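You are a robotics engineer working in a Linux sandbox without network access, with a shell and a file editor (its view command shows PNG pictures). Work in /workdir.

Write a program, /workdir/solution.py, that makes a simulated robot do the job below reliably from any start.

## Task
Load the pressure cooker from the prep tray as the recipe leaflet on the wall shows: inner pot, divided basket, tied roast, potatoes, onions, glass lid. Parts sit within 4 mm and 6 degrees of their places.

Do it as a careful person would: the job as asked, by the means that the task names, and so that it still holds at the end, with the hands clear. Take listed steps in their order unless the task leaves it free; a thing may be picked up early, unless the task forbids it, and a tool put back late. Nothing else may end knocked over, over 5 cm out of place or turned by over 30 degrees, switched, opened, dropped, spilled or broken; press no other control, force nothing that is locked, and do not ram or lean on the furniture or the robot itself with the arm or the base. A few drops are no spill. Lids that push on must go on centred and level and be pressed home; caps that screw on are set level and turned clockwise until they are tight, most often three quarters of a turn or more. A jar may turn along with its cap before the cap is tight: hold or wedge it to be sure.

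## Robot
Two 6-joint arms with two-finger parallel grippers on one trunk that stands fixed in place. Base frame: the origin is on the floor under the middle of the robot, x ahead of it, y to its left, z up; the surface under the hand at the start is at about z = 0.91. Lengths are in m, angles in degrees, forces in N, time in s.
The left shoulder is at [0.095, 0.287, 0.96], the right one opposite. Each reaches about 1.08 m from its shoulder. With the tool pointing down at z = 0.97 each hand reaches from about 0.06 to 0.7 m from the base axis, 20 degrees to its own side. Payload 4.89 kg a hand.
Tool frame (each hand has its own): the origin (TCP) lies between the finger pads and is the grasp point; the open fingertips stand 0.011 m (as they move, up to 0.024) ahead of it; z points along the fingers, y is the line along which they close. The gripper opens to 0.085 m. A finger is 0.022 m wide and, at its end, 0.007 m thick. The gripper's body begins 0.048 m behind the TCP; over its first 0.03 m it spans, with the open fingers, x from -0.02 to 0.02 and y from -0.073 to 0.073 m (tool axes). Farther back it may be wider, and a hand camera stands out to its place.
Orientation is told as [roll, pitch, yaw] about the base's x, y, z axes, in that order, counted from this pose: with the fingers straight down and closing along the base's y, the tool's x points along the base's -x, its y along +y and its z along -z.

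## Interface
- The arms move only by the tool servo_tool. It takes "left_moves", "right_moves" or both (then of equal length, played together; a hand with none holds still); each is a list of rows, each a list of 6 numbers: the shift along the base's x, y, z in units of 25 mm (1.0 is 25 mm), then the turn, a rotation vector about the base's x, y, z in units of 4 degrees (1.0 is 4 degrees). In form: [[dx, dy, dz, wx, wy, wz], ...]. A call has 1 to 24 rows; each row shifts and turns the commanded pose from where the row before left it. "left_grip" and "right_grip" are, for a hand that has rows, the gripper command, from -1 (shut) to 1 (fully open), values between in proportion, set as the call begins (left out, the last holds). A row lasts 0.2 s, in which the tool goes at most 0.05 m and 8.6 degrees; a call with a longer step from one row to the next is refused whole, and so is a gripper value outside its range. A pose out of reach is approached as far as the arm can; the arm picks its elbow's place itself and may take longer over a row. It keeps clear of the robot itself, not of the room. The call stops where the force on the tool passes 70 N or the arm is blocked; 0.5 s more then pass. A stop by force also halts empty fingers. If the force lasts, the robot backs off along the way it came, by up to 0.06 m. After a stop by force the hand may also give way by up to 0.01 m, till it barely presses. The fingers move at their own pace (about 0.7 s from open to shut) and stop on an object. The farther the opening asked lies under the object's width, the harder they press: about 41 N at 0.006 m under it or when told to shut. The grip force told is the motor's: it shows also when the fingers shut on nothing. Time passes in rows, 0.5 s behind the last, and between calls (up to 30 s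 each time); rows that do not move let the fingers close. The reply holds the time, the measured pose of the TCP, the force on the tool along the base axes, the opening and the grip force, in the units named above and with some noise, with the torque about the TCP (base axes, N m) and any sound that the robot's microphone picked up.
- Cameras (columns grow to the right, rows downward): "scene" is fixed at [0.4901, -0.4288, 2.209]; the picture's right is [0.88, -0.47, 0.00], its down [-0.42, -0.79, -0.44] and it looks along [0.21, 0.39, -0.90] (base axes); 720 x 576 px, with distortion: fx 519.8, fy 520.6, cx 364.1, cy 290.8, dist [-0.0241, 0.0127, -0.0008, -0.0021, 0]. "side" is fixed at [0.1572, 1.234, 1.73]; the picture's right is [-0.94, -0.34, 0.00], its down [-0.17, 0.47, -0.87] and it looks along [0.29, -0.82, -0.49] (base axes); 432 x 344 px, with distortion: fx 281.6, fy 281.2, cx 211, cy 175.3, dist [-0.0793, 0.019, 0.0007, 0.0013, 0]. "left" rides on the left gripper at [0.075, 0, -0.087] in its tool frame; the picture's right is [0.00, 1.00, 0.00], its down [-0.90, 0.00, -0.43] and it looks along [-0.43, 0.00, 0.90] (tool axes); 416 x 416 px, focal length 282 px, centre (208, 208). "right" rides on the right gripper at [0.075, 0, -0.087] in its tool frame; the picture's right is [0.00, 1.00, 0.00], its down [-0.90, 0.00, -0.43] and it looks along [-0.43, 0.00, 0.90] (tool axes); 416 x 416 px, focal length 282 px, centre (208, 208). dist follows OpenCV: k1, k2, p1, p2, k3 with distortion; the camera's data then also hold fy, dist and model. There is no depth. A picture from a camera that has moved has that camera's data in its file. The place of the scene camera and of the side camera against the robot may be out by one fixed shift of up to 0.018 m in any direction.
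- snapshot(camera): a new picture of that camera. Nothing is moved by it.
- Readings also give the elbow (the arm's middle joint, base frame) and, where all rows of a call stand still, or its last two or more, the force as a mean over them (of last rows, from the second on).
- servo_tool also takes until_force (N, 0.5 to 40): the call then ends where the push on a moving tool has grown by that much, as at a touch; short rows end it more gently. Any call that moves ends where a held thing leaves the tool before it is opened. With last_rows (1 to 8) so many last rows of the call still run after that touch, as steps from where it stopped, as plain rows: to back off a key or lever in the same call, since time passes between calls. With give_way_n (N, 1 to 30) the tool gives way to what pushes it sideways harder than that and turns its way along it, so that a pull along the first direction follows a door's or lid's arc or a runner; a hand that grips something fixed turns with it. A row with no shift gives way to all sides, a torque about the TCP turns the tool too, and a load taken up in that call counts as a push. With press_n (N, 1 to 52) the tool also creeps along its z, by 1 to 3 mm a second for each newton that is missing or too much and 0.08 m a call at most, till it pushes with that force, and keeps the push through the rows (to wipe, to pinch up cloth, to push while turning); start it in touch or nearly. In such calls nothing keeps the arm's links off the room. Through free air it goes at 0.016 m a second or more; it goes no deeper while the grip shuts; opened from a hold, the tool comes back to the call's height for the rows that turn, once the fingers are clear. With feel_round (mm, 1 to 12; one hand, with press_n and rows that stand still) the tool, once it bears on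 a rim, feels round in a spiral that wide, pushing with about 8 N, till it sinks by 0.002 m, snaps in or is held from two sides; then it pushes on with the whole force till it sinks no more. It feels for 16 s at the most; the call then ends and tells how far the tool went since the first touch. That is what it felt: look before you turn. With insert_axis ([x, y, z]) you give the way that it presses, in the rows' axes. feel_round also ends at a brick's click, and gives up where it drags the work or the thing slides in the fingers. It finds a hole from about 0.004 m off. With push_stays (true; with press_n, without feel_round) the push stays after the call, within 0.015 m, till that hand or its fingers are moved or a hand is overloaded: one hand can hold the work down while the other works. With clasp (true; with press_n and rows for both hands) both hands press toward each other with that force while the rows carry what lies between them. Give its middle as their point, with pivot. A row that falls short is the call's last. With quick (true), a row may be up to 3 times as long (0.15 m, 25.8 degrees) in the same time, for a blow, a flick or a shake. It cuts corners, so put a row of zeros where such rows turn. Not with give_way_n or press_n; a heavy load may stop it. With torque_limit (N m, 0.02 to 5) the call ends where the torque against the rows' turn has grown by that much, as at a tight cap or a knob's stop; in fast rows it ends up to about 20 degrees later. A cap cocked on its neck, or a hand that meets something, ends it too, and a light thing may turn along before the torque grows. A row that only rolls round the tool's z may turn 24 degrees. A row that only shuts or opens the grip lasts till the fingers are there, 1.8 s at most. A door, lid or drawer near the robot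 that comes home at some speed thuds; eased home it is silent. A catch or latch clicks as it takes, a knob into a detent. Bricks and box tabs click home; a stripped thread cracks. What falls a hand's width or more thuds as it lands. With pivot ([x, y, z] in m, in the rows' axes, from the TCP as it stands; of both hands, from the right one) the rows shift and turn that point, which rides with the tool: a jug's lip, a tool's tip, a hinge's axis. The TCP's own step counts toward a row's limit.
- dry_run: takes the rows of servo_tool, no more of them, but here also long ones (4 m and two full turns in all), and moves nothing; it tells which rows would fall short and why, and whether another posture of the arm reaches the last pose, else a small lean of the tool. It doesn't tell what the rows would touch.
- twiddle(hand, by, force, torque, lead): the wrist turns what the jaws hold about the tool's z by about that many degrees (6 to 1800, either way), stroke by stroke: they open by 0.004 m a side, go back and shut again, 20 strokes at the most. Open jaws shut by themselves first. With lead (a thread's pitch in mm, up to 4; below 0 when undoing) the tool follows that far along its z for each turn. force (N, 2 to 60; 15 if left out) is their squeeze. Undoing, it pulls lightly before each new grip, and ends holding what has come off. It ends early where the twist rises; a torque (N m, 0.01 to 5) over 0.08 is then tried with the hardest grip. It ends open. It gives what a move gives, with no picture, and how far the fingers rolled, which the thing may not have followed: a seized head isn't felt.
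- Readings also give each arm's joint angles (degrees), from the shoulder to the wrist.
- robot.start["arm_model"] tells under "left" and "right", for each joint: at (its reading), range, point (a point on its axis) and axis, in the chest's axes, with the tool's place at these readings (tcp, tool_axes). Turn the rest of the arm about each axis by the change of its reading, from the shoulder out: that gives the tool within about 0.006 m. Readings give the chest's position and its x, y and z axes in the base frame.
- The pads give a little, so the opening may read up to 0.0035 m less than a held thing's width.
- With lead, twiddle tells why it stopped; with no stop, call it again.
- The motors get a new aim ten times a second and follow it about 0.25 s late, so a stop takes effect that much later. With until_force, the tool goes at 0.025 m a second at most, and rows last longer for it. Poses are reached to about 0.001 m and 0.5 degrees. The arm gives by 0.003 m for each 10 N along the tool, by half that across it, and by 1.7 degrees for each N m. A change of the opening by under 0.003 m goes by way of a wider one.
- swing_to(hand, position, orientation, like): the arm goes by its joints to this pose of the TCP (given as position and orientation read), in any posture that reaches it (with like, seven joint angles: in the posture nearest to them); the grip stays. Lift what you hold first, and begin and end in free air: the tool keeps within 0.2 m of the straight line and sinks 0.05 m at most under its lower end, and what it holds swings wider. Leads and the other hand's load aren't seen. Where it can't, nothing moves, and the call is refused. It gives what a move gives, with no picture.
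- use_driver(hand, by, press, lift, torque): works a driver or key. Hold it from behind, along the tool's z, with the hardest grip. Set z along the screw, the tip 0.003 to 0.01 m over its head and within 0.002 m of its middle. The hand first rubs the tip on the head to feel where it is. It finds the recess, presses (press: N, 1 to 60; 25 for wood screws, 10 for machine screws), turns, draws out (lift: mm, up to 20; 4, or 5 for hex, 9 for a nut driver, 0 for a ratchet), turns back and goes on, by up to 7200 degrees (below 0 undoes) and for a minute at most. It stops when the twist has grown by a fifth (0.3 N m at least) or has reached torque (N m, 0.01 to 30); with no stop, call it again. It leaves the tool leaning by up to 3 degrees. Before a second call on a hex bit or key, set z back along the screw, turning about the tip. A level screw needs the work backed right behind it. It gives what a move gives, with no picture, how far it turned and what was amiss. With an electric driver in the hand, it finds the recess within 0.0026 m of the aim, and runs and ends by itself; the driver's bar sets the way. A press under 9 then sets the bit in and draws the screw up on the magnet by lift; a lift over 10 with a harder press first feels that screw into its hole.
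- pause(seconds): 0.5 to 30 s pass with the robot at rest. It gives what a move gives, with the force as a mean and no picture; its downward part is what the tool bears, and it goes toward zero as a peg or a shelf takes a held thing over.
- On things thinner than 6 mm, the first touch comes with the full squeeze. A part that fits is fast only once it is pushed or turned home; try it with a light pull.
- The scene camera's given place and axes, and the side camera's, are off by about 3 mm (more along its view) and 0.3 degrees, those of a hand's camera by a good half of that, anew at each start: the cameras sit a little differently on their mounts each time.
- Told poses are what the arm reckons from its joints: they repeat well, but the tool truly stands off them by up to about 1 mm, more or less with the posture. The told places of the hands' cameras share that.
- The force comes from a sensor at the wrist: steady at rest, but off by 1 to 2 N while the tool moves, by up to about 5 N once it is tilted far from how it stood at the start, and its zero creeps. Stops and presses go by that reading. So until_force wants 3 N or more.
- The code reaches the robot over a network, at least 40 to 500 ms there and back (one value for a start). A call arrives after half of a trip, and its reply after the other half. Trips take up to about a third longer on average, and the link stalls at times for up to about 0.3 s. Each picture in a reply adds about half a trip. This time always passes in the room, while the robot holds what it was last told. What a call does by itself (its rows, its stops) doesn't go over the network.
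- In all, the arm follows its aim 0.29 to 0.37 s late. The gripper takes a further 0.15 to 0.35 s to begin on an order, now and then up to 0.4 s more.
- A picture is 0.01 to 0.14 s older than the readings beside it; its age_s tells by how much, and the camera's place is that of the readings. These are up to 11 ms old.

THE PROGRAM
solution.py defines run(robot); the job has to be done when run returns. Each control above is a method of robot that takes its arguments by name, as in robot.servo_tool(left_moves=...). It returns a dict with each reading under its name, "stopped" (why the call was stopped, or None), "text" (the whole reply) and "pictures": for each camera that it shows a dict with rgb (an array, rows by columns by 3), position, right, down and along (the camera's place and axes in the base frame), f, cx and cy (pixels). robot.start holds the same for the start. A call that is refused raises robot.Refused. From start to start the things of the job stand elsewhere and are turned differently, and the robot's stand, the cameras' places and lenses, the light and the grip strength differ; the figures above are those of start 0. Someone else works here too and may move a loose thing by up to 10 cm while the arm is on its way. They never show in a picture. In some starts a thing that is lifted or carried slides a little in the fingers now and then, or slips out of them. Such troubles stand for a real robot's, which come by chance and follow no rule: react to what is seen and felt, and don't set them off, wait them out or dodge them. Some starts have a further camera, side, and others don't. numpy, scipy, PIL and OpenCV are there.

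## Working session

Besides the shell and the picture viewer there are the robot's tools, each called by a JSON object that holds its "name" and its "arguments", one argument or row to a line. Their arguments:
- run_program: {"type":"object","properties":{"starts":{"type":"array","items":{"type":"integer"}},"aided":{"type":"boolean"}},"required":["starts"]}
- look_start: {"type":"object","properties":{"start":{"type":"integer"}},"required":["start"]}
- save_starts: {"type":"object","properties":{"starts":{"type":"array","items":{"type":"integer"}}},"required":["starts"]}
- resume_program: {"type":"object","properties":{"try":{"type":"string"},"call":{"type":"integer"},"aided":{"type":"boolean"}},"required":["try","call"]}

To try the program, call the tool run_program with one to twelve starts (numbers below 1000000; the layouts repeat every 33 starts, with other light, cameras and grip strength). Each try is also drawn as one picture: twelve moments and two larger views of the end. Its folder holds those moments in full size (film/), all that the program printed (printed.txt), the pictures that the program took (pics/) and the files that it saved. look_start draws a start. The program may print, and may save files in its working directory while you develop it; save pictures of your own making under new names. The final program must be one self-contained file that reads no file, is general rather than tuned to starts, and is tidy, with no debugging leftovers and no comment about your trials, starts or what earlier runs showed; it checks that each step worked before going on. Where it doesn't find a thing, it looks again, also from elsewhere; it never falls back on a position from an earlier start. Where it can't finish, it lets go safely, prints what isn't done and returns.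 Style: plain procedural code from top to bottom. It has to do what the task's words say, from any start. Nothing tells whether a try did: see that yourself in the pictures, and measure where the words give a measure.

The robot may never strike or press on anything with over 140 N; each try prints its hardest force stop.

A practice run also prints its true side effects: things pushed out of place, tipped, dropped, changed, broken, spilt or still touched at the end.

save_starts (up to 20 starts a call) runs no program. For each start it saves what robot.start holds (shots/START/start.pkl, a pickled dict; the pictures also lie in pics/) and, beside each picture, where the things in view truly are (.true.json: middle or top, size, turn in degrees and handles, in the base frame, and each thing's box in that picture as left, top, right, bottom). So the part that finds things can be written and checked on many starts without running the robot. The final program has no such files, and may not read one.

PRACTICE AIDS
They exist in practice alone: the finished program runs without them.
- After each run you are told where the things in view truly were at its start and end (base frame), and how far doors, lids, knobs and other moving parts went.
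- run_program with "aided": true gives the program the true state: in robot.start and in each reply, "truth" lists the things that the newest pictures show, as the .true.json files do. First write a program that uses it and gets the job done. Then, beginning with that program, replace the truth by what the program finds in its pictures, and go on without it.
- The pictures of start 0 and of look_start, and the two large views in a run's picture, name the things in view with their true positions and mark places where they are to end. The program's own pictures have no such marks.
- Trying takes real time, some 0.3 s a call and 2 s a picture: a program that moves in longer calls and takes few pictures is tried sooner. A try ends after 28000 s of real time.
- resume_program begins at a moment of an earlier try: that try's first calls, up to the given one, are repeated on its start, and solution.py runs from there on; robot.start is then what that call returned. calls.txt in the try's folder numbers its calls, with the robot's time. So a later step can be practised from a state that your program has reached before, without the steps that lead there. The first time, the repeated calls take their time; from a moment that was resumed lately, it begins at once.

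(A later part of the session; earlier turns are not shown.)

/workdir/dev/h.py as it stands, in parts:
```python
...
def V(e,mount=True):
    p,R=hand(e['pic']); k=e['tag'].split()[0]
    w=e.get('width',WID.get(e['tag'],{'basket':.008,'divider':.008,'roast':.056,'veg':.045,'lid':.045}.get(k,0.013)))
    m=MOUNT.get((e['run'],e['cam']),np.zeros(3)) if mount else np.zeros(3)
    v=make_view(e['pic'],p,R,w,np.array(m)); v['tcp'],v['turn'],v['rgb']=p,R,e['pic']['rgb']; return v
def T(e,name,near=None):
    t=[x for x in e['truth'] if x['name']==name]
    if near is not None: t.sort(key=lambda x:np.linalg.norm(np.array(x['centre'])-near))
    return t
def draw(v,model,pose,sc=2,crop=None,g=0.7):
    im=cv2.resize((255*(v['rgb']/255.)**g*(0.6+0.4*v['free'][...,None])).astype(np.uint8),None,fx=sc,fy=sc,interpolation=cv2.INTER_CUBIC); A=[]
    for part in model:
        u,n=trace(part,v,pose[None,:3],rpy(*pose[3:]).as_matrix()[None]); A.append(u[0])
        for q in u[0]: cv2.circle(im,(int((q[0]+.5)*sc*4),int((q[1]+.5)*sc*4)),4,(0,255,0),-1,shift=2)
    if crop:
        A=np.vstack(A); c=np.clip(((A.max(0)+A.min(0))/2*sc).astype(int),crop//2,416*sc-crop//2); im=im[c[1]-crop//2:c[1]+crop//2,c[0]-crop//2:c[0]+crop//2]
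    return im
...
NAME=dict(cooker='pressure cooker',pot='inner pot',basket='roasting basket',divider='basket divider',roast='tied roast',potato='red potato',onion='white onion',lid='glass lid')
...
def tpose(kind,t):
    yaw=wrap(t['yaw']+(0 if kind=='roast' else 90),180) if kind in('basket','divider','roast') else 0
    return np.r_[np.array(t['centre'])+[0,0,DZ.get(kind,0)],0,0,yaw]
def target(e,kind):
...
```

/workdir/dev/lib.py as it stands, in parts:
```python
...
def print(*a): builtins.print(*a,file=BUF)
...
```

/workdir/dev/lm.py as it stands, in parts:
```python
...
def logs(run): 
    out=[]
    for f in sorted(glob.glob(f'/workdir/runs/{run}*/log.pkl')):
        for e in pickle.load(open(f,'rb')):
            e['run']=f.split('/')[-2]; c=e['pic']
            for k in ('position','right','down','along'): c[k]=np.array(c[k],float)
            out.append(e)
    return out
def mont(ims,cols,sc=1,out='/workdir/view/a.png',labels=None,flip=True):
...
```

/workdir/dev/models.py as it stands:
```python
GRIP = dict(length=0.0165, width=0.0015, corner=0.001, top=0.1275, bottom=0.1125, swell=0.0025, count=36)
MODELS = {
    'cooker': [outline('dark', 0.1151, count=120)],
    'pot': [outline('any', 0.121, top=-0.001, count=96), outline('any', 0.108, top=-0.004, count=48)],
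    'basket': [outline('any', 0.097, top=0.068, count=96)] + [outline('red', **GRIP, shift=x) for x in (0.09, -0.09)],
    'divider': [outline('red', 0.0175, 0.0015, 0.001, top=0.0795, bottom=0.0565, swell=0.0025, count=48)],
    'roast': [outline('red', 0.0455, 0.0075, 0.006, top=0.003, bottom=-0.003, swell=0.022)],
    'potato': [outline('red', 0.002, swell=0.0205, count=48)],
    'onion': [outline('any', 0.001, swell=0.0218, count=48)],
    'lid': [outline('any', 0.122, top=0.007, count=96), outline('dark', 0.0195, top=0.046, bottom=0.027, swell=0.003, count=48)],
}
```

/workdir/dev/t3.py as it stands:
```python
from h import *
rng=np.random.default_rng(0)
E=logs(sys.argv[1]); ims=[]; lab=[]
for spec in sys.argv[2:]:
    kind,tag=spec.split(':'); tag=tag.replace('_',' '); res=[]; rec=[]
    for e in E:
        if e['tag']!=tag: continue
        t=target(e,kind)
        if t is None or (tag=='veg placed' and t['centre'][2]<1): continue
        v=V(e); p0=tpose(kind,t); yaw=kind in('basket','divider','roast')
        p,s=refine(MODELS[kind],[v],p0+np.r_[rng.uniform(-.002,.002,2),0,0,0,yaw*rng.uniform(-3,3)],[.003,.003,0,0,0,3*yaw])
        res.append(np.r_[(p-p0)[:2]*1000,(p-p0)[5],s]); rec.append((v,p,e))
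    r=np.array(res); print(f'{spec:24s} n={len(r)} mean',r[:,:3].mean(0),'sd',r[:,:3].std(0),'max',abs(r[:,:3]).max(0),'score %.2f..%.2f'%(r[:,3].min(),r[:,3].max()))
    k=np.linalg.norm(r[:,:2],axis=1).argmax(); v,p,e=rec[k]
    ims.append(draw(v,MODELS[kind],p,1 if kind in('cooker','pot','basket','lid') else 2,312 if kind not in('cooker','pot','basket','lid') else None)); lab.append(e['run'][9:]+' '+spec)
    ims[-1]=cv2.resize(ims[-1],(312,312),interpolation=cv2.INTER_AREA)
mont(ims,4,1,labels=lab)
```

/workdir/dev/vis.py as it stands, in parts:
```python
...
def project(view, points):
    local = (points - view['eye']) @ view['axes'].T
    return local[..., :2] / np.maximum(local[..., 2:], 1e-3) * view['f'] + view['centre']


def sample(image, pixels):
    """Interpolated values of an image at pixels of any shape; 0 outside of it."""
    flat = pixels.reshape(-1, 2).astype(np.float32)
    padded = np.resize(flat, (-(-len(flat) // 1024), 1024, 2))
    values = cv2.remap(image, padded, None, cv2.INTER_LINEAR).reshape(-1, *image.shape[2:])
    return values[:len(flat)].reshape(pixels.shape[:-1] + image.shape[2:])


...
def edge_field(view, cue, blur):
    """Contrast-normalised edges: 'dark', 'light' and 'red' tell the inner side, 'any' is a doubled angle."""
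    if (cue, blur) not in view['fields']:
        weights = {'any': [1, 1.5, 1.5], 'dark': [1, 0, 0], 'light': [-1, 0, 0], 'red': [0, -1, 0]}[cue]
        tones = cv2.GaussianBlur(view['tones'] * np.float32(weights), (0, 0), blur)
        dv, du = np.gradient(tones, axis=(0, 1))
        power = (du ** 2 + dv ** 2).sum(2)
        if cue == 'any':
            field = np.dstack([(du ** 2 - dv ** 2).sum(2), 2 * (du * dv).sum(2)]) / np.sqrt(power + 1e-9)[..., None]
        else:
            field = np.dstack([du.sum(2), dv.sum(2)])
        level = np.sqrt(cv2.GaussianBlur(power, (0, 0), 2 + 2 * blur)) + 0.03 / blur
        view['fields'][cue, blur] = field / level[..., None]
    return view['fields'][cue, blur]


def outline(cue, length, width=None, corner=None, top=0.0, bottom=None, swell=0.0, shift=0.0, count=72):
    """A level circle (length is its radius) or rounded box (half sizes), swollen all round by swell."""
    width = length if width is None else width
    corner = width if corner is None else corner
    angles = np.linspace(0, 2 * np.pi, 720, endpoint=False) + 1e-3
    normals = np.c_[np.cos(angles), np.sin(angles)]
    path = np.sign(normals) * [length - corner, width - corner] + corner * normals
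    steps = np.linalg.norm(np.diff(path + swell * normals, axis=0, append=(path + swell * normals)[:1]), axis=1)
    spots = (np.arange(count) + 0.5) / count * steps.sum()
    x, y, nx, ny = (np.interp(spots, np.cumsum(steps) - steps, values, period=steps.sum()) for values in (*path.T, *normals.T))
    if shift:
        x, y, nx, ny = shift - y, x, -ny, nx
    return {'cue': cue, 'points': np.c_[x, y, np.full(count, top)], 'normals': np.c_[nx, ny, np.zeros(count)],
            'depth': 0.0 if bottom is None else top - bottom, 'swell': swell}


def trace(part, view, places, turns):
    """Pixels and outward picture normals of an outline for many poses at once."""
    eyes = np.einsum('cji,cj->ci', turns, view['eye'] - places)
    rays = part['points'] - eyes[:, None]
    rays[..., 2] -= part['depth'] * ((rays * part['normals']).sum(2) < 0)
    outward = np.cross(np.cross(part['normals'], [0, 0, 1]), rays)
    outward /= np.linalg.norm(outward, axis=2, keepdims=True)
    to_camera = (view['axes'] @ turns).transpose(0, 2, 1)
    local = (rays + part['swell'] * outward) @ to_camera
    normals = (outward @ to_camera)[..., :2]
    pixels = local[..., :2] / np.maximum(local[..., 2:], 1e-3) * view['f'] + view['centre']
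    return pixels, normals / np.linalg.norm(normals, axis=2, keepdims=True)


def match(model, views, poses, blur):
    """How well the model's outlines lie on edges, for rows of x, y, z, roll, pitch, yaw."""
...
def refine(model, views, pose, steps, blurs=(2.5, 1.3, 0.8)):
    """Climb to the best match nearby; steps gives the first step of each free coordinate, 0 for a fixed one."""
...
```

View /workdir/view/a.png

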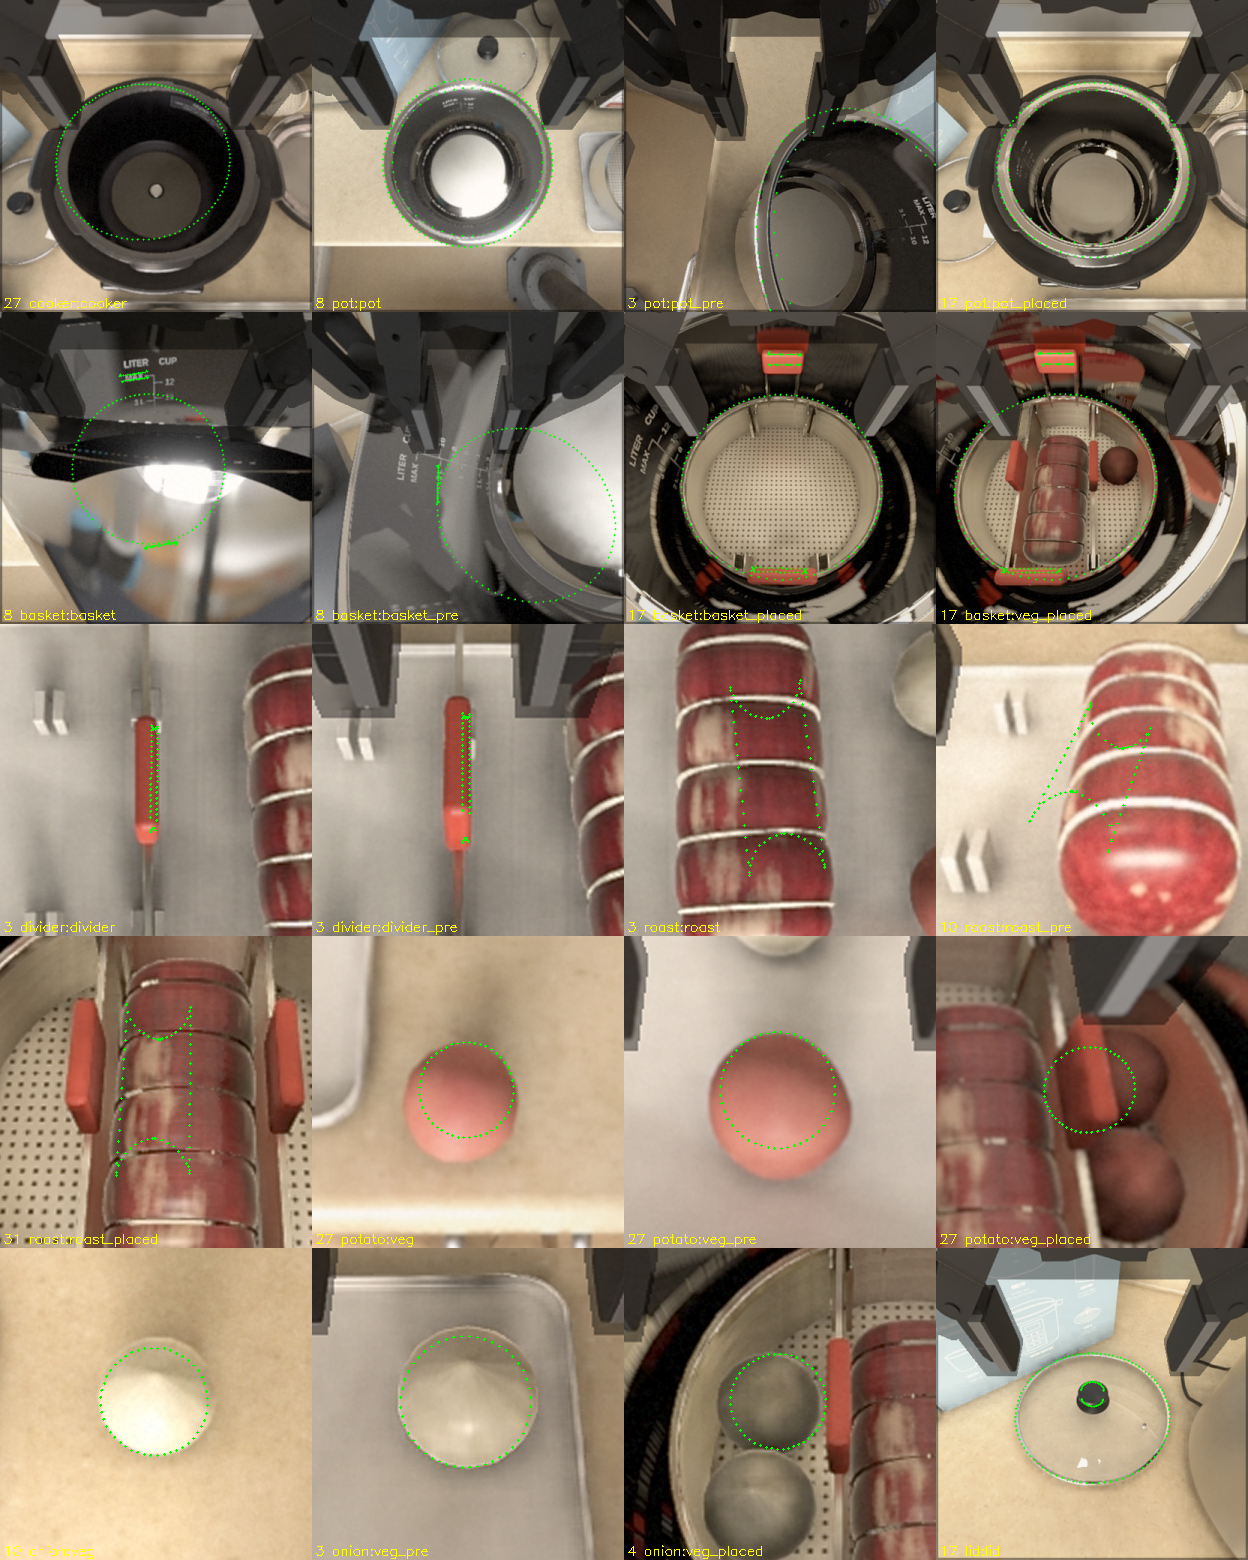

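```bash
cd /workdir/dev; python3 - <<'E'
s=open('vis.py').read()
s=s.replace("outward = np.cross(rays, np.cross(part['normals'], [0, 0, 1]))","outward = np.cross(np.cross(part['normals'], [0, 0, 1]), rays)")
open('vis.py','w').write(s)
E
cat > shape.py <<'E'
from h import *
from scipy.optimize import minimize
E=[e for e in logs('011') if not(e['run'].endswith('start8') and 'basket' in e['tag'])]
def data(kind,tags):
    D=[]
    for e in E:
        if e['tag'] in tags:
            t=target(e,kind)
            if t is not None and (t['tilt']==0 or kind=='potato'): D.append((V(e),tpose(kind,t)))
    return D
def fit(kind,tags,make,x0,D=None):
    D=D or data(kind,tags); x=np.array(x0,float)
    J=np.array([[a,b,0,0,0,0] for a in(-6e-4,0,6e-4) for b in (-6e-4,0,6e-4)])
    for blur in (1.3,0.8):
        f=lambda x:-np.mean([match(make(*(x/1000)),[v],p+J,blur).max() for v,p in D])
        r=minimize(f,x,method='Nelder-Mead',options=dict(initial_simplex=np.vstack([x,x+np.eye(len(x))*blur]),xatol=0.1,fatol=1e-3,maxfev=200)); x=r.x
    print(kind,len(D),x0,'->',x,'score %.2f'%-r.fun,flush=True); return D
if __name__=='__main__':
    fit('cooker',('cooker','survey'),lambda r,z:[outline('dark',r,top=z)],[115,0])
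    D=fit('pot',('pot','pot pre','pot placed','survey'),lambda r,z:[outline('any',r,top=z)],[121,-1])
    fit('pot',0,lambda r,z:[outline('any',r,top=z)],[108,-4],D)
    D=fit('basket',('basket','basket pre','basket placed','survey'),lambda r,z:[outline('any',r,top=z)],[97,68])
    fit('basket',0,lambda l,w,t,b,s,x:[outline('red',l,max(w,3e-4),3e-4,top=t,bottom=b,swell=s,shift=k*x,count=36) for k in(1,-1)],[16.5,1.5,127.5,112.5,2.5,90],D)
    fit('divider',('divider','divider pre','survey'),lambda l,w,t,b,s:[outline('red',l,max(w,3e-4),3e-4,top=t,bottom=b,swell=s,count=48)],[17.5,1.5,79.5,56.5,2.5])
    fit('roast',('roast','roast pre','roast placed'),lambda l,w,t,b,s:[outline('red',l,max(w,3e-4),max(w,3e-4),top=t,bottom=b,swell=s)],[45.5,7.5,3,-3,22])
    fit('potato',('veg','veg pre'),lambda r,z,s:[outline('red',max(r,1e-4),top=z,swell=s,count=48)],[2,0,20.5])
    fit('onion',('veg','veg pre'),lambda r,z,s:[outline('any',max(r,1e-4),top=z,swell=s,count=48)],[1,0,22])
    D=fit('lid',('lid','lid pre','survey'),lambda r,z:[outline('any',r,top=z)],[122,7])
    fit('lid',0,lambda r,t,b,s:[outline('dark',r,top=t,bottom=b,swell=s,count=48)],[19.5,46,27,3],D)
E
time python3 shape.py
```

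```text
cooker 12 [115, 0] -> [115.1  -1.3] score 1.53
pot 115 [121, -1] -> [120.1   0.6] score 0.64
pot 115 [108, -4] -> [108.1  -4.1] score 0.88
basket 42 [97, 68] -> [97.  69.2] score 0.66
basket 42 [16.5, 1.5, 127.5, 112.5, 2.5, 90] -> [ 14.9   0.3 128.3 110.3   3.8  90. ] score 0.74
divider 96 [17.5, 1.5, 79.5, 56.5, 2.5] -> [17.5  1.4 78.1 52.8  2.3] score 0.94
roast 27 [45.5, 7.5, 3, -3, 22] -> [54.7  9.6  4.6 -4.  16.7] score 0.53
potato 44 [2, 0, 20.5] -> [ 0.1 -0.9 22.6] score 0.97
onion 44 [1, 0, 22] -> [ 0.3 -2.5 22.5] score 0.89
lid 78 [122, 7] -> [120.5  10.4] score 0.44
lid 78 [19.5, 46, 27, 3] -> [16.6 42.6 24.1  6.1] score 0.81
real	0m43.205s
user	0m41.615s
sys	0m1.684s
```

```bash
cd /workdir/dev; cat > models.py <<'E'
MODELS = {
    'cooker': [outline('dark', 0.1151, top=-0.0013, count=120)],
    'pot': [outline('any', 0.1205, count=72), outline('any', 0.1081, top=-0.004, count=96)],
    'basket': [outline('any', 0.097, top=0.069, count=96)]
    + [outline('red', 0.0152, 0.0004, 0.0003, top=0.127, bottom=0.1115, swell=0.0037, shift=x, count=36) for x in (0.09, -0.09)],
    'divider': [outline('red', 0.0175, 0.0015, 0.0003, top=0.079, bottom=0.055, swell=0.0024, count=48)],
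    'roast': [outline(cue, 0.0485, 0.009, top=0.004, bottom=-0.004, swell=0.019) for cue in ('red', 'any')],
    'potato': [outline('red', 0.0001, top=-0.001, swell=0.0226, count=48)],
    'onion': [outline('any', 0.0003, top=-0.0025, swell=0.0225, count=48)],
    'lid': [outline('any', 0.1205, top=0.0104, count=96), outline('dark', 0.0166, top=0.0426, bottom=0.024, swell=0.006, count=48)],
}
E
python3 - <<'E'
s=open('t3.py').read()
s=s.replace("E=logs(sys.argv[1]);","E=[e for e in logs(sys.argv[1]) if not(e['run']=='011_start8' and 'basket' in e['tag'])];")
s=s.replace("mont(ims,4,1,labels=lab)","k=[i for i,a in enumerate(sys.argv[2:]) if a[-1]=='+'] or [0]; mont([ims[i] for i in k],4,1,labels=[lab[i] for i in k])").replace("kind,tag=spec.split(':')","kind,tag=spec.rstrip('+').split(':')")
open('t3.py','w').write(s)
E
time python3 t3.py 011 cooker:cooker pot:pot pot:pot_pre pot:pot_placed basket:basket basket:basket_pre+ basket:basket_placed basket:veg_placed+ divider:divider divider:divider_pre roast:roast+ roast:roast_pre+ roast:roast_placed+ potato:veg potato:veg_pre potato:veg_placed+ onion:veg onion:veg_pre onion:veg_placed+ lid:lid lid:lid_pre+
```

```text
cooker:cooker            n=12 mean [-0.1 -0.3  0. ] sd [0.8 0.8 0. ] max [1.7 1.5 0. ] score 1.29..1.76
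pot:pot                  n=12 mean [-0.7 -0.3  0. ] sd [0.8 0.7 0. ] max [2.2 1.2 0. ] score 1.04..1.32
pot:pot_pre              n=13 mean [ 0.3 -0.3  0. ] sd [0.7 0.6 0. ] max [2.  1.3 0. ] score 0.59..1.07
pot:pot_placed           n=33 mean [-0.1 -0.1  0. ] sd [0.8 0.9 0. ] max [1.7 1.8 0. ] score 0.00..1.54
basket:basket            n=10 mean [-0.5 -0.8  0.9] sd [1.  0.7 1. ] max [2.4 2.  2.8] score 0.84..1.11
basket:basket_pre+       n=10 mean [-0.2  0.3 -0.2] sd [0.7 2.8 2. ] max [1.5 7.6 4.1] score 0.73..1.04
basket:basket_placed     n=9 mean [-0.4  0.1  0.1] sd [0.7 0.8 0.9] max [1.6 1.4 1.8] score 0.95..1.19
basket:veg_placed+       n=36 mean [-0.6 -0.1 -0.3] sd [0.7 0.9 0.9] max [1.6 1.8 1.6] score 0.84..1.15
divider:divider          n=18 mean [-0.7 -0.3  0.1] sd [0.7 0.5 0.6] max [1.6 1.4 1.5] score 1.29..1.44
divider:divider_pre      n=18 mean [-0.4 -0.2  0. ] sd [0.8 0.5 0.7] max [1.4 1.  1.9] score 1.24..1.45
roast:roast+             n=9 mean [-4.6 -0.2 -0.7] sd [1.1 0.8 0.2] max [6.3 1.8 1.2] score 0.61..0.66
roast:roast_pre+         n=9 mean [-1.1 -0.1 -0.6] sd [1.7 0.7 1.6] max [3.7 1.3 2.3] score 0.55..0.69
roast:roast_placed+      n=9 mean [ 3.1  3.4 -3.4] sd [1.2 2.7 2.6] max [5.3 6.5 7.9] score 0.38..0.51
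potato:veg               n=22 mean [-0.2 -0.2  0. ] sd [0.9 0.8 0. ] max [2.4 2.1 0. ] score 0.88..1.16
potato:veg_pre           n=22 mean [ 0.  -0.1  0. ] sd [0.9 0.8 0. ] max [2.5 2.  0. ] score 0.82..1.11
potato:veg_placed+       n=36 mean [0.2 0.5 0. ] sd [1.  2.1 0. ] max [3.2 5.7 0. ] score 0.27..0.95
onion:veg                n=22 mean [-0.2 -0.4  0. ] sd [0.8 0.7 0. ] max [1.6 1.7 0. ] score 0.73..1.03
onion:veg_pre            n=22 mean [-0.2 -0.3  0. ] sd [0.8 0.7 0. ] max [1.4 1.7 0. ] score 0.66..1.12
onion:veg_placed+        n=18 mean [ 1.7 -0.1  0. ] sd [0.8 1.  0. ] max [3.5 2.1 0. ] score 0.69..0.96
lid:lid                  n=9 mean [ 0.2 -0.1  0. ] sd [1.3 0.9 0. ] max [2.7 1.7 0. ] score 1.02..1.13
lid:lid_pre+             n=9 mean [1.  0.5 0. ] sd [0.8 0.8 0. ] max [2.8 1.7 0. ] score 0.90..1.11
real	0m19.262s
user	0m18.536s
sys	0m0.904s
```

View /workdir/view/a.png

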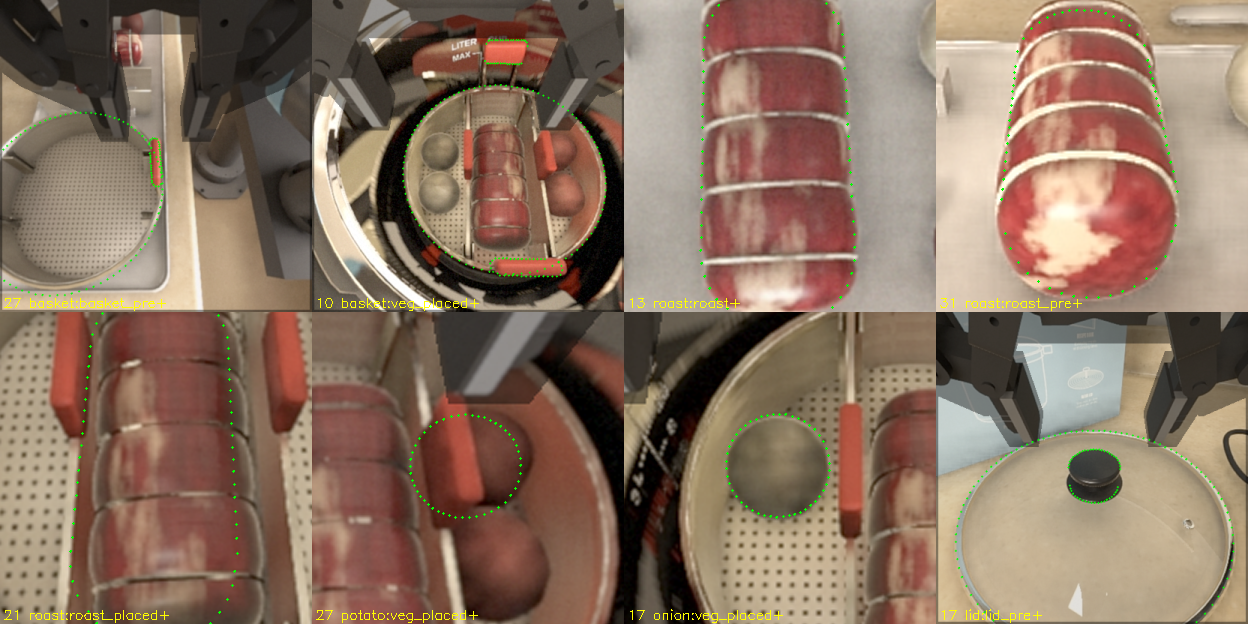

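```bash
cd /workdir/dev; python3 - <<'E'
s=open('vis.py').read()
s=s.replace("swell=0.0, shift=0.0, count=72","swell=0.0, across=None, count=72").replace("""    if shift:
        x, y, nx, ny = shift - y, x, -ny, nx""","""    if across is not None:
        x, y, nx, ny = across - y, x, -ny, nx""").replace("'red': [0, -1, 0]}","'red': [0, -1, 0], 'pale': [0, 1, 0]}")
open('vis.py','w').write(s)
s=open('models.py').read().replace('shift=x','across=x'); open('models.py','w').write(s)
E
cat > t4.py <<'E'
from shape import *
D=data('roast',('roast','roast pre','roast placed'))
for x in (-50,-25,0,25,50):
    fit('roast',0,lambda x,w,z:[outline('pale',0.011,max(w,3e-4),3e-4,top=z,across=x,count=24)],[x,1,27],D)
for cue in ('red','any'):
  for tags in (('roast',),('roast pre',),('roast placed',)):
    fit('roast',tags,lambda l,w,c,h,s:[outline(cue,l,max(w,3e-4),np.clip(c,3e-4,max(w,3e-4)),top=h,bottom=-h,swell=s)],[51,10,3,8,17])
E
python3 t4.py
```

```text
roast 27 [-50, 1, 27] -> [-48.5   1.4  28.1] score 0.68
roast 27 [-25, 1, 27] -> [-24.7   1.3  28.5] score 0.67
roast 27 [0, 1, 27] -> [-0.3  1.4 28.1] score 0.54
roast 27 [25, 1, 27] -> [23.5  1.5 28.1] score 0.59
roast 27 [50, 1, 27] -> [47.3  1.7 27.4] score 0.68
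roast 9 [51, 10, 3, 8, 17] -> [50.9 11.5  2.4  7.4 15.8] score 0.82
roast 9 [51, 10, 3, 8, 17] -> [51.6  9.2  5.9  3.2 18.7] score 0.71
roast 9 [51, 10, 3, 8, 17] -> [48.6  9.6 -0.7 15.4 13.5] score 0.63
roast 9 [51, 10, 3, 8, 17] -> [51.  11.2  3.6  7.5 16.5] score 0.92
roast 9 [51, 10, 3, 8, 17] -> [49.2 12.   5.5  6.7 16.2] score 0.74
roast 9 [51, 10, 3, 8, 17] -> [52.6 13.   2.6 10.7 12.6] score 0.73
```

```bash
cd /workdir/dev; python3 - <<'E'
s=open('models.py').read()
s=s.replace("""[outline(cue, 0.0485, 0.009, top=0.004, bottom=-0.004, swell=0.019) for cue in ('red', 'any')],""","""[outline(cue, 0.0505, 0.0115, 0.004, top=0.0075, bottom=-0.0075, swell=0.0163) for cue in ('red', 'any')]
    + [outline('pale', 0.011, 0.0014, 0.0003, top=0.028, across=0.024 * k, count=16) for k in range(-2, 3)],""")
open('models.py','w').write(s)
E
python3 t3.py 011 roast:roast roast:roast_pre roast:roast_placed; cat > t5.py <<'E'
from h import *
np.set_printoptions(precision=2)
E=[e for e in logs('010')+logs('011') if e['tag'] in('survey','veg','divider','roast')]
C={}; W={}
for e in E:
    v=V(e); g=np.array([[x,y,0.91] for x in np.arange(0.33,0.62,.01) for y in np.arange(-0.6,1,.01)]); u=project(v,g); ok=sample(v['free'],u)>.99
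    if e['tag']=='survey': W.setdefault((e['run'],e['cam']),[]).append(sample(v['tones'],u[ok]))
    e['v']=v
W={k:np.median(np.vstack(w),0) for k,w in W.items()}
print(np.percentile(list(W.values()),[0,50,100],axis=0))
for e in E:
    v=e['v']
    for t in e['truth']:
        if t['name'] not in NAME.values(): continue
        c=np.array(t['centre'])+[0,0,{'basket divider':0.03,'glass lid':0.02,'pressure cooker':0.121}.get(t['name'],0)]; r={'basket divider':0.002,'pressure cooker':0.1}.get(t['name'],0.012)
        u=project(v,c+[[a*r,b*r,0] for a in(-1,0,1) for b in (-1,0,1)])
        if sample(v['free'],u).min()>.99 and (t['name']!='pressure cooker' or e['tag']=='survey'): C.setdefault(t['name'],[]).append(np.median(sample(v['tones'],u),0)-W.get((e['run'],e['cam']),0))
for k,c in C.items(): print(k,len(c),*np.percentile(c,[0,5,50,95,100],axis=0).T)
v=[e for e in E if e['run']=='011_start4'][1]['v']
for n,u in dict(onion=(640,157),pot1=(636,128),pot2=(677,131),carrot=(680,187),beef=(560,165),board=(690,150),tray=(430,270)).items(): print(n,v['tones'][415-u[1],415-(u[0]-416)]-W['011_start4','right'],end=' ')
E
python3 t5.py
```

```text
roast:roast              n=9 mean [-0.4 -0.2 -0.6] sd [0.7 0.7 0.3] max [1.3 1.3 1. ] score 0.82..0.88
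roast:roast_pre          n=9 mean [-0.5 -0.3 -1.1] sd [1.  0.8 0.3] max [1.8 1.4 1.4] score 0.54..0.67
roast:roast_placed       n=9 mean [-0.1  1.4 -1.4] sd [1.1 2.8 2.7] max [2.4 5.4 4.9] score 0.29..0.48
[[4.69 0.05 0.12]
 [4.94 0.13 0.23]
 [5.25 0.19 0.32]]
basket divider 131 [-1.29 -1.1  -0.79 -0.4  -0.29] [0.54 0.69 0.84 0.89 0.94] [-0.08 -0.05  0.01  0.08  0.1 ]
tied roast 83 [-1.07 -0.94 -0.62 -0.26 -0.03] [0.2  0.24 0.48 0.68 0.74] [-0.19 -0.18 -0.08  0.01  0.03]
red potato 120 [-0.59 -0.5  -0.3  -0.11  0.1 ] [0.36 0.4  0.43 0.48 0.49] [-0.1  -0.1  -0.04  0.03  0.05]
white onion 147 [-0.28 -0.01  0.26  0.42  0.57] [-0.12 -0.09 -0.06 -0.02 -0.  ] [-0.08 -0.07 -0.02  0.04  0.09]
inner pot 41 [-0.4  -0.38 -0.1   0.1   0.19] [-0.06 -0.06 -0.05 -0.02 -0.02] [-0.12 -0.11 -0.09 -0.02 -0.02]
roasting basket 46 [-0.45 -0.41 -0.15  0.23  0.4 ] [-0.12 -0.05 -0.03 -0.01  0.01] [-0.09 -0.09 -0.05  0.01  0.01]
glass lid 27 [-1.43 -1.41 -1.27 -1.06 -1.04] [-0.17 -0.16 -0.08 -0.05 -0.03] [-0.24 -0.23 -0.14 -0.08 -0.06]
onion [-0.24  0.24  0.21] pot1 [-0.39  0.19  0.27] pot2 [-0.24  0.16  0.27] carrot [-0.34  0.65  0.2 ] beef [-0.78  0.63 -0.17] board [-0.79 -0.42  0.2 ] tray [ 0.44 -0.09 -0.18] 
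```

```bash
cd /workdir/dev; cat >> models.py <<'E'
# Height over a thing's origin, and the range of brightness, redness and yellowness there against the counter's.
SKINS = {
    'divider': (0.07, (-2.0, 0.4, -0.3), (0.6, 1.6, 0.3)),
    'roast': (0.0, (-2.0, 0.15, -0.35), (0.6, 1.2, 0.15)),
    'potato': (0.0, (-1.2, 0.26, -0.25), (0.6, 0.7, 0.13)),
    'onion': (0.0, (-0.6, -0.2, -0.13), (1.2, 0.08, 0.16)),
    'lid': (0.045, (-4.0, -0.4, -0.6), (-0.6, 0.2, 0.2)),
}
TURNED = ('basket', 'divider', 'roast')


def search(kind, views, middle, reach, tries=4):
    """Fitted poses and scores, best first, of what looks like this kind within reach (x, y) of middle."""
    model = MODELS[kind]
    step = 0.01 * (views[0]['eye'][2] - middle[2]) + 0.001
    grid = np.array([[middle[0] + x, middle[1] + y, middle[2]] for x in np.arange(-reach[0], reach[0], step)
                     for y in np.arange(-reach[1], reach[1], step)])
    if kind in SKINS:
        height, low, high = SKINS[kind]
        alike = np.zeros(len(grid), bool)
        for view in views:
            pixels = project(view, grid + [0, 0, height])
            tones = sample(cv2.blur(view['tones'], (3, 3) if kind == 'divider' else (9, 9)), pixels) - view['counter']
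            alike |= (sample(view['free'], pixels) > 0.5) & (tones > low).all(1) & (tones < high).all(1)
        grid = grid[alike]
    if not len(grid):
        return []
    yaws = range(-90, 90, 15) if kind in ('divider', 'roast') else [0]
    scores = np.max([match(model[:1], views, np.c_[grid, np.tile([0, 0, yaw], (len(grid), 1))], 3.0) for yaw in yaws], 0)
    found = []
    while len(found) < tries and scores.max() > 0.1:
        start = grid[scores.argmax()]
        scores[np.linalg.norm(grid - start, axis=1) < 0.022] = 0
        poses = np.array([[*start, 0, 0, yaw] for yaw in (range(-90, 90, 4) if kind in TURNED else [0])])
        start = poses[match(model, views, poses, 3.0).argmax()]
        found.append(refine(model, views, start, [step, step, 0, 0, 0, 4 * (kind in TURNED)]))
    found.sort(key=lambda fit: -fit[1])
    return [fit for n, fit in enumerate(found) if all(np.linalg.norm(fit[0][:2] - other[0][:2]) > 0.03 for other in found[:n])]
E
cat >> h.py <<'E'
REST=dict(cooker=1.152,pot=1.075,basket=0.913,divider=0.914,roast=0.942,potato=0.934,onion=0.935,lid=0.91)
def views(E):
    W={}
    g=np.array([[x,y,0.91] for x in np.arange(0.33,0.62,.01) for y in np.arange(-0.6,1,.01)])
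    for e in E:
        e['v']=v=V(e)
        if e['tag']=='survey': u=project(v,g); W.setdefault((e['run'],e['cam']),[]).append(sample(v['tones'],u[sample(v['free'],u)>.99]))
    W={k:np.median(np.vstack(w),0) for k,w in W.items()}
    for e in E: e['v']['counter']=W[e['run'],e['cam']]
E
cat > t6.py <<'E'
from h import *
import time
E=[e for r in sys.argv[1].split(',') for e in logs(r) if e['tag']=='survey']
for kind in sys.argv[2:]:
    good=[];bad=[];miss=[];t0=time.time()
    for run in sorted({e['run'] for e in E}):
        F=[dict(e) for e in E if e['run']==run][:5]; views(F); vs=[e['v'] for e in F]
        tr=[t for e in F for t in T(e,NAME[kind])] or [dict(centre=np.array(T(F[2],'glass lid')[0]['centre'])+[0.011,-0.296,0])]
        tr=np.unique(np.array([t['centre'][:2] for t in tr]).round(2),axis=0)
        R=search(kind,vs,np.array([0.6,0.2,REST[kind]]),(0.36,0.85),8); hit=np.zeros(len(tr),bool); fb=True
        for p,s in R:
            d=np.linalg.norm(tr-p[:2],axis=1)<0.015; hit|=d
            if d.any(): good.append(s)
            elif fb: bad.append((round(s,2),run[9:],p[:2].round(2).tolist())); fb=False
        if not hit.all(): miss.append((run,tr[~hit].tolist()))
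    print(kind,'true',np.sort(good)[:4].round(2).tolist(),'med %.2f'%np.median(good),'false',[(float(a),b,c) for a,b,c in sorted(bad)[::-1][:3]],'miss',miss,'%.0fs'%(time.time()-t0),flush=True)
E
(timeout 550 python3 t6.py 010,011 cooker pot divider potato > /tmp/o1 2>&1 &) ; timeout 550 python3 t6.py 010,011 basket roast onion lid; cat /tmp/o1
```

```text
basket true [0.78, 0.79, 0.79, 0.79] med 0.89 false [(0.63, '8', [0.74, -0.54]), (0.59, '21', [0.74, -0.54]), (0.53, '2', [0.7, -0.5])] miss [] 45s
roast true [0.61, 0.61, 0.63, 0.64] med 0.69 false [(0.73, '24', [0.83, 0.96]), (0.62, '3', [0.83, 0.96]), (0.58, '3', [0.83, 0.96])] miss [] 32s
onion true [0.6, 0.67, 0.7, 0.74] med 0.89 false [(0.8, '31', [0.88, 0.47]), (0.63, '7', [0.76, -0.45]), (0.62, '27', [0.77, -0.15])] miss [('010_start5', [[0.46, -0.08]]), ('010_start7', [[0.53, -0.27]]), ('011_start10', [[0.45, -0.27]]), ('011_start17', [[0.49, -0.07]]), ('011_start31', [[0.47, -0.19]])] 16s
lid true [0.57, 0.66, 0.67, 0.69] med 0.90 false [(0.46, '6', [0.9, -0.56]), (0.45, '6', [0.9, -0.56]), (0.43, '4', [0.8, -0.51])] miss [] 17s
cooker true [1.27, 1.41, 1.41, 1.42] med 1.50 false [(0.58, '6', [0.82, 0.32]), (0.56, '6', [0.82, 0.32]), (0.49, '3', [0.73, 0.08])] miss [] 65s
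pot true [0.87, 0.91, 0.93, 0.94] med 0.97 false [(0.53, '8', [0.77, -0.24]), (0.5, '6', [0.81, -0.07]), (0.5, '6', [0.81, -0.08])] miss [('011_start10', [[0.44, 0.61]]), ('011_start24', [[0.43, 0.46]])] 35s
```

```bash
cd /workdir/dev; sleep 45; tail -n 2 /tmp/o1; cat > t7.py <<'E'
from h import *
np.set_printoptions(precision=2)
ims=[]
for run,kind,xy in [('010_start5','onion',[0.46,-0.08]),('010_start7','onion',[0.53,-0.27]),('011_start10','onion',[0.45,-0.27]),('011_start17','onion',[0.49,-0.07]),('011_start10','pot',[0.44,0.61]),('011_start24','pot',[0.43,0.46])]:
    F=[e for e in logs(run) if e['tag']=='survey' and e['run']==run]; views(F); vs=[e['v'] for e in F]
    t=min([t for e in F for t in T(e,NAME[kind])],key=lambda t:np.linalg.norm(np.array(t['centre'][:2])-xy)); p=tpose(kind,t)
    print(run,kind,p[:3],t['tilt'],[match(MODELS[kind][:1],vs,p[None],b)[0].round(2).item() for b in (3,1.3,0.8)],match(MODELS[kind],vs,p[None],0.8).round(2),[(q[:2].round(3).tolist(),round(float(s),2)) for q,s in search(kind,vs,np.array([0.6,0.2,REST[kind]]),(0.36,0.85),8)[:4]])
    v=min(vs,key=lambda v:abs(v['eye'][1]-p[1])); ims.append(cv2.resize(draw(v,MODELS[kind],p,3 if kind=='onion' else 1,208),(208,208)))
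mont(ims,6)
E
python3 t7.py
```

```text
divider true [1.11, 1.14, 1.15, 1.17] med 1.27 false [(1.19, '2', [0.64, -0.69]), (1.1, '6', [0.69, -0.56]), (1.09, '6', [0.69, -0.56])] miss [] 10s
potato true [0.88, 0.94, 0.96, 0.97] med 1.13 false [(0.76, '24', [0.79, 0.96]), (0.68, '27', [0.62, -0.49]), (0.65, '8', [0.79, -0.6])] miss [] 6s
010_start5 onion [ 0.46 -0.08  0.94] 0 [0.35, 0.58, 0.51] [0.51] [([0.508, 0.003], 0.91), ([0.648, 0.354], 0.44), ([0.343, -0.618], 0.42), ([0.938, -0.536], 0.41)]
010_start7 onion [ 0.53 -0.27  0.94] 0 [0.41, 0.71, 0.7] [0.7] [([0.509, -0.197], 0.84), ([0.763, -0.449], 0.63), ([0.691, 0.948], 0.44), ([0.868, -0.072], 0.35)]
011_start10 onion [ 0.45 -0.27  0.93] 0 [0.27, 0.3, 0.25] [0.25] [([0.439, -0.087], 0.81), ([0.589, 1.042], 0.5), ([0.709, -0.355], 0.48), ([0.884, -0.648], 0.44)]
011_start17 onion [ 0.49 -0.07  0.94] 0 [0.38, 0.62, 0.6] [0.6] [([0.51, 0.001], 0.78), ([0.652, 0.355], 0.41), ([0.542, -0.039], 0.33), ([0.343, -0.619], 0.32)]
011_start10 pot [0.44 0.61 1.07] 0 [0.63, 0.65, 0.6] [0.78] [([0.687, -0.123], 0.48), ([0.424, 0.619], 0.46), ([0.758, 0.257], 0.32), ([0.813, 0.253], 0.31)]
011_start24 pot [0.43 0.46 1.07] 0 [0.64, 0.73, 0.67] [0.84] [([0.726, -0.289], 0.45), ([0.413, 0.458], 0.45), ([0.825, 0.071], 0.34), ([0.803, 0.043], 0.33)]
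```

View /workdir/view/a.png

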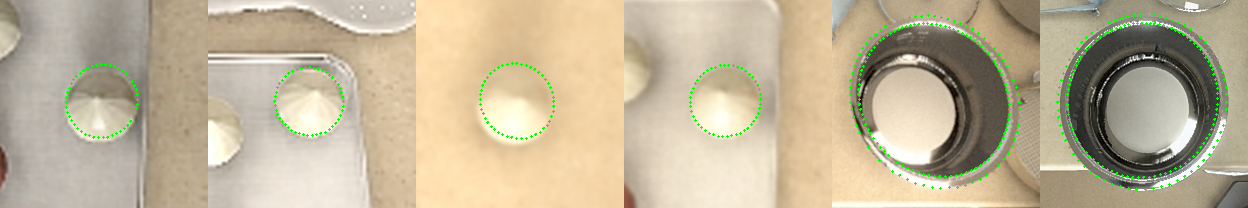

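```bash
cd /workdir/dev; cat > t8.py <<'E'
from h import *
import re
src=open('vis.py').read()
E=[e for r in ('010','011') for e in logs(r) if e['tag']=='survey']
runs=sorted({e['run'] for e in E})
var=[([1,1.5,1.5],3.0),([1,1.5,1.5],1.3),([1,4,4],1.3),([0.5,6,4],1.3),([0.3,6,4],2.0),([1,8,5],1.0)][int(sys.argv[1])::2]
for wts,blur in var:
    exec(src.replace("'any': [1, 1.5, 1.5]","'any': %s"%wts),vis.__dict__); g=dict(vis.__dict__); exec(open('models.py').read().replace("(len(grid), 1))], 3.0)","(len(grid), 1))], %s)"%blur).replace("step = 0.01 *","step = 0.005 *").replace("4 * (kind in TURNED)]))","4 * (kind in TURNED)],(1.3,0.8)))"),g)
    good=[];bad=[];miss=0
    for run in runs:
        F=[dict(e) for e in E if e['run']==run][:5]; views(F); vs=[e['v'] for e in F]
        tr=np.unique(np.array([t['centre'][:2] for e in F for t in T(e,'white onion')]).round(2),axis=0); r=[t for e in F for t in T(e,'tied roast')][0]['centre']
        R=g['search']('onion',vs,np.array([r[0]+0.01,r[1]-0.2,0.935]),(0.22,0.32),6); hit=np.zeros(len(tr),bool); b=[0]
        for p,s in R:
            d=np.linalg.norm(tr-p[:2],axis=1)<0.015; hit|=d
            (good if d.any() else b).append(s)
        bad.append(max(b)); miss+=(~hit).sum()
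    print(wts,blur,'true',np.sort(good)[:5].round(2).tolist(),'med %.2f'%np.median(good),'false',np.sort(bad)[::-1][:4].round(2).tolist(),'miss',miss,flush=True)
E
(python3 t8.py 0 > /tmp/o1 2>&1 &) ; python3 t8.py 1; sleep 5; cat /tmp/o1
```

```text
[1, 1.5, 1.5] 1.3 true [0.59, 0.59, 0.6, 0.67, 0.7] med 0.87 false [0.47, 0.47, 0.46, 0.45] miss 0
[0.5, 6, 4] 1.3 true [0.77, 0.82, 0.84, 0.86, 0.87] med 0.98 false [0.56, 0.55, 0.5, 0.49] miss 0
[1, 8, 5] 1.0 true [0.83, 0.88, 0.89, 0.93, 0.94] med 1.09 false [0.58, 0.58, 0.52, 0.51] miss 0
[1, 1.5, 1.5] 3.0 true [0.59, 0.59, 0.6, 0.67, 0.7] med 0.87 false [0.47, 0.47, 0.45, 0.45] miss 0
[1, 4, 4] 1.3 true [0.78, 0.81, 0.82, 0.84, 0.85] med 1.07 false [0.54, 0.54, 0.49, 0.48] miss 0
[0.3, 6, 4] 2.0 true [0.76, 0.81, 0.84, 0.84, 0.85] med 0.94 false [0.56, 0.55, 0.5, 0.49] miss 0
```

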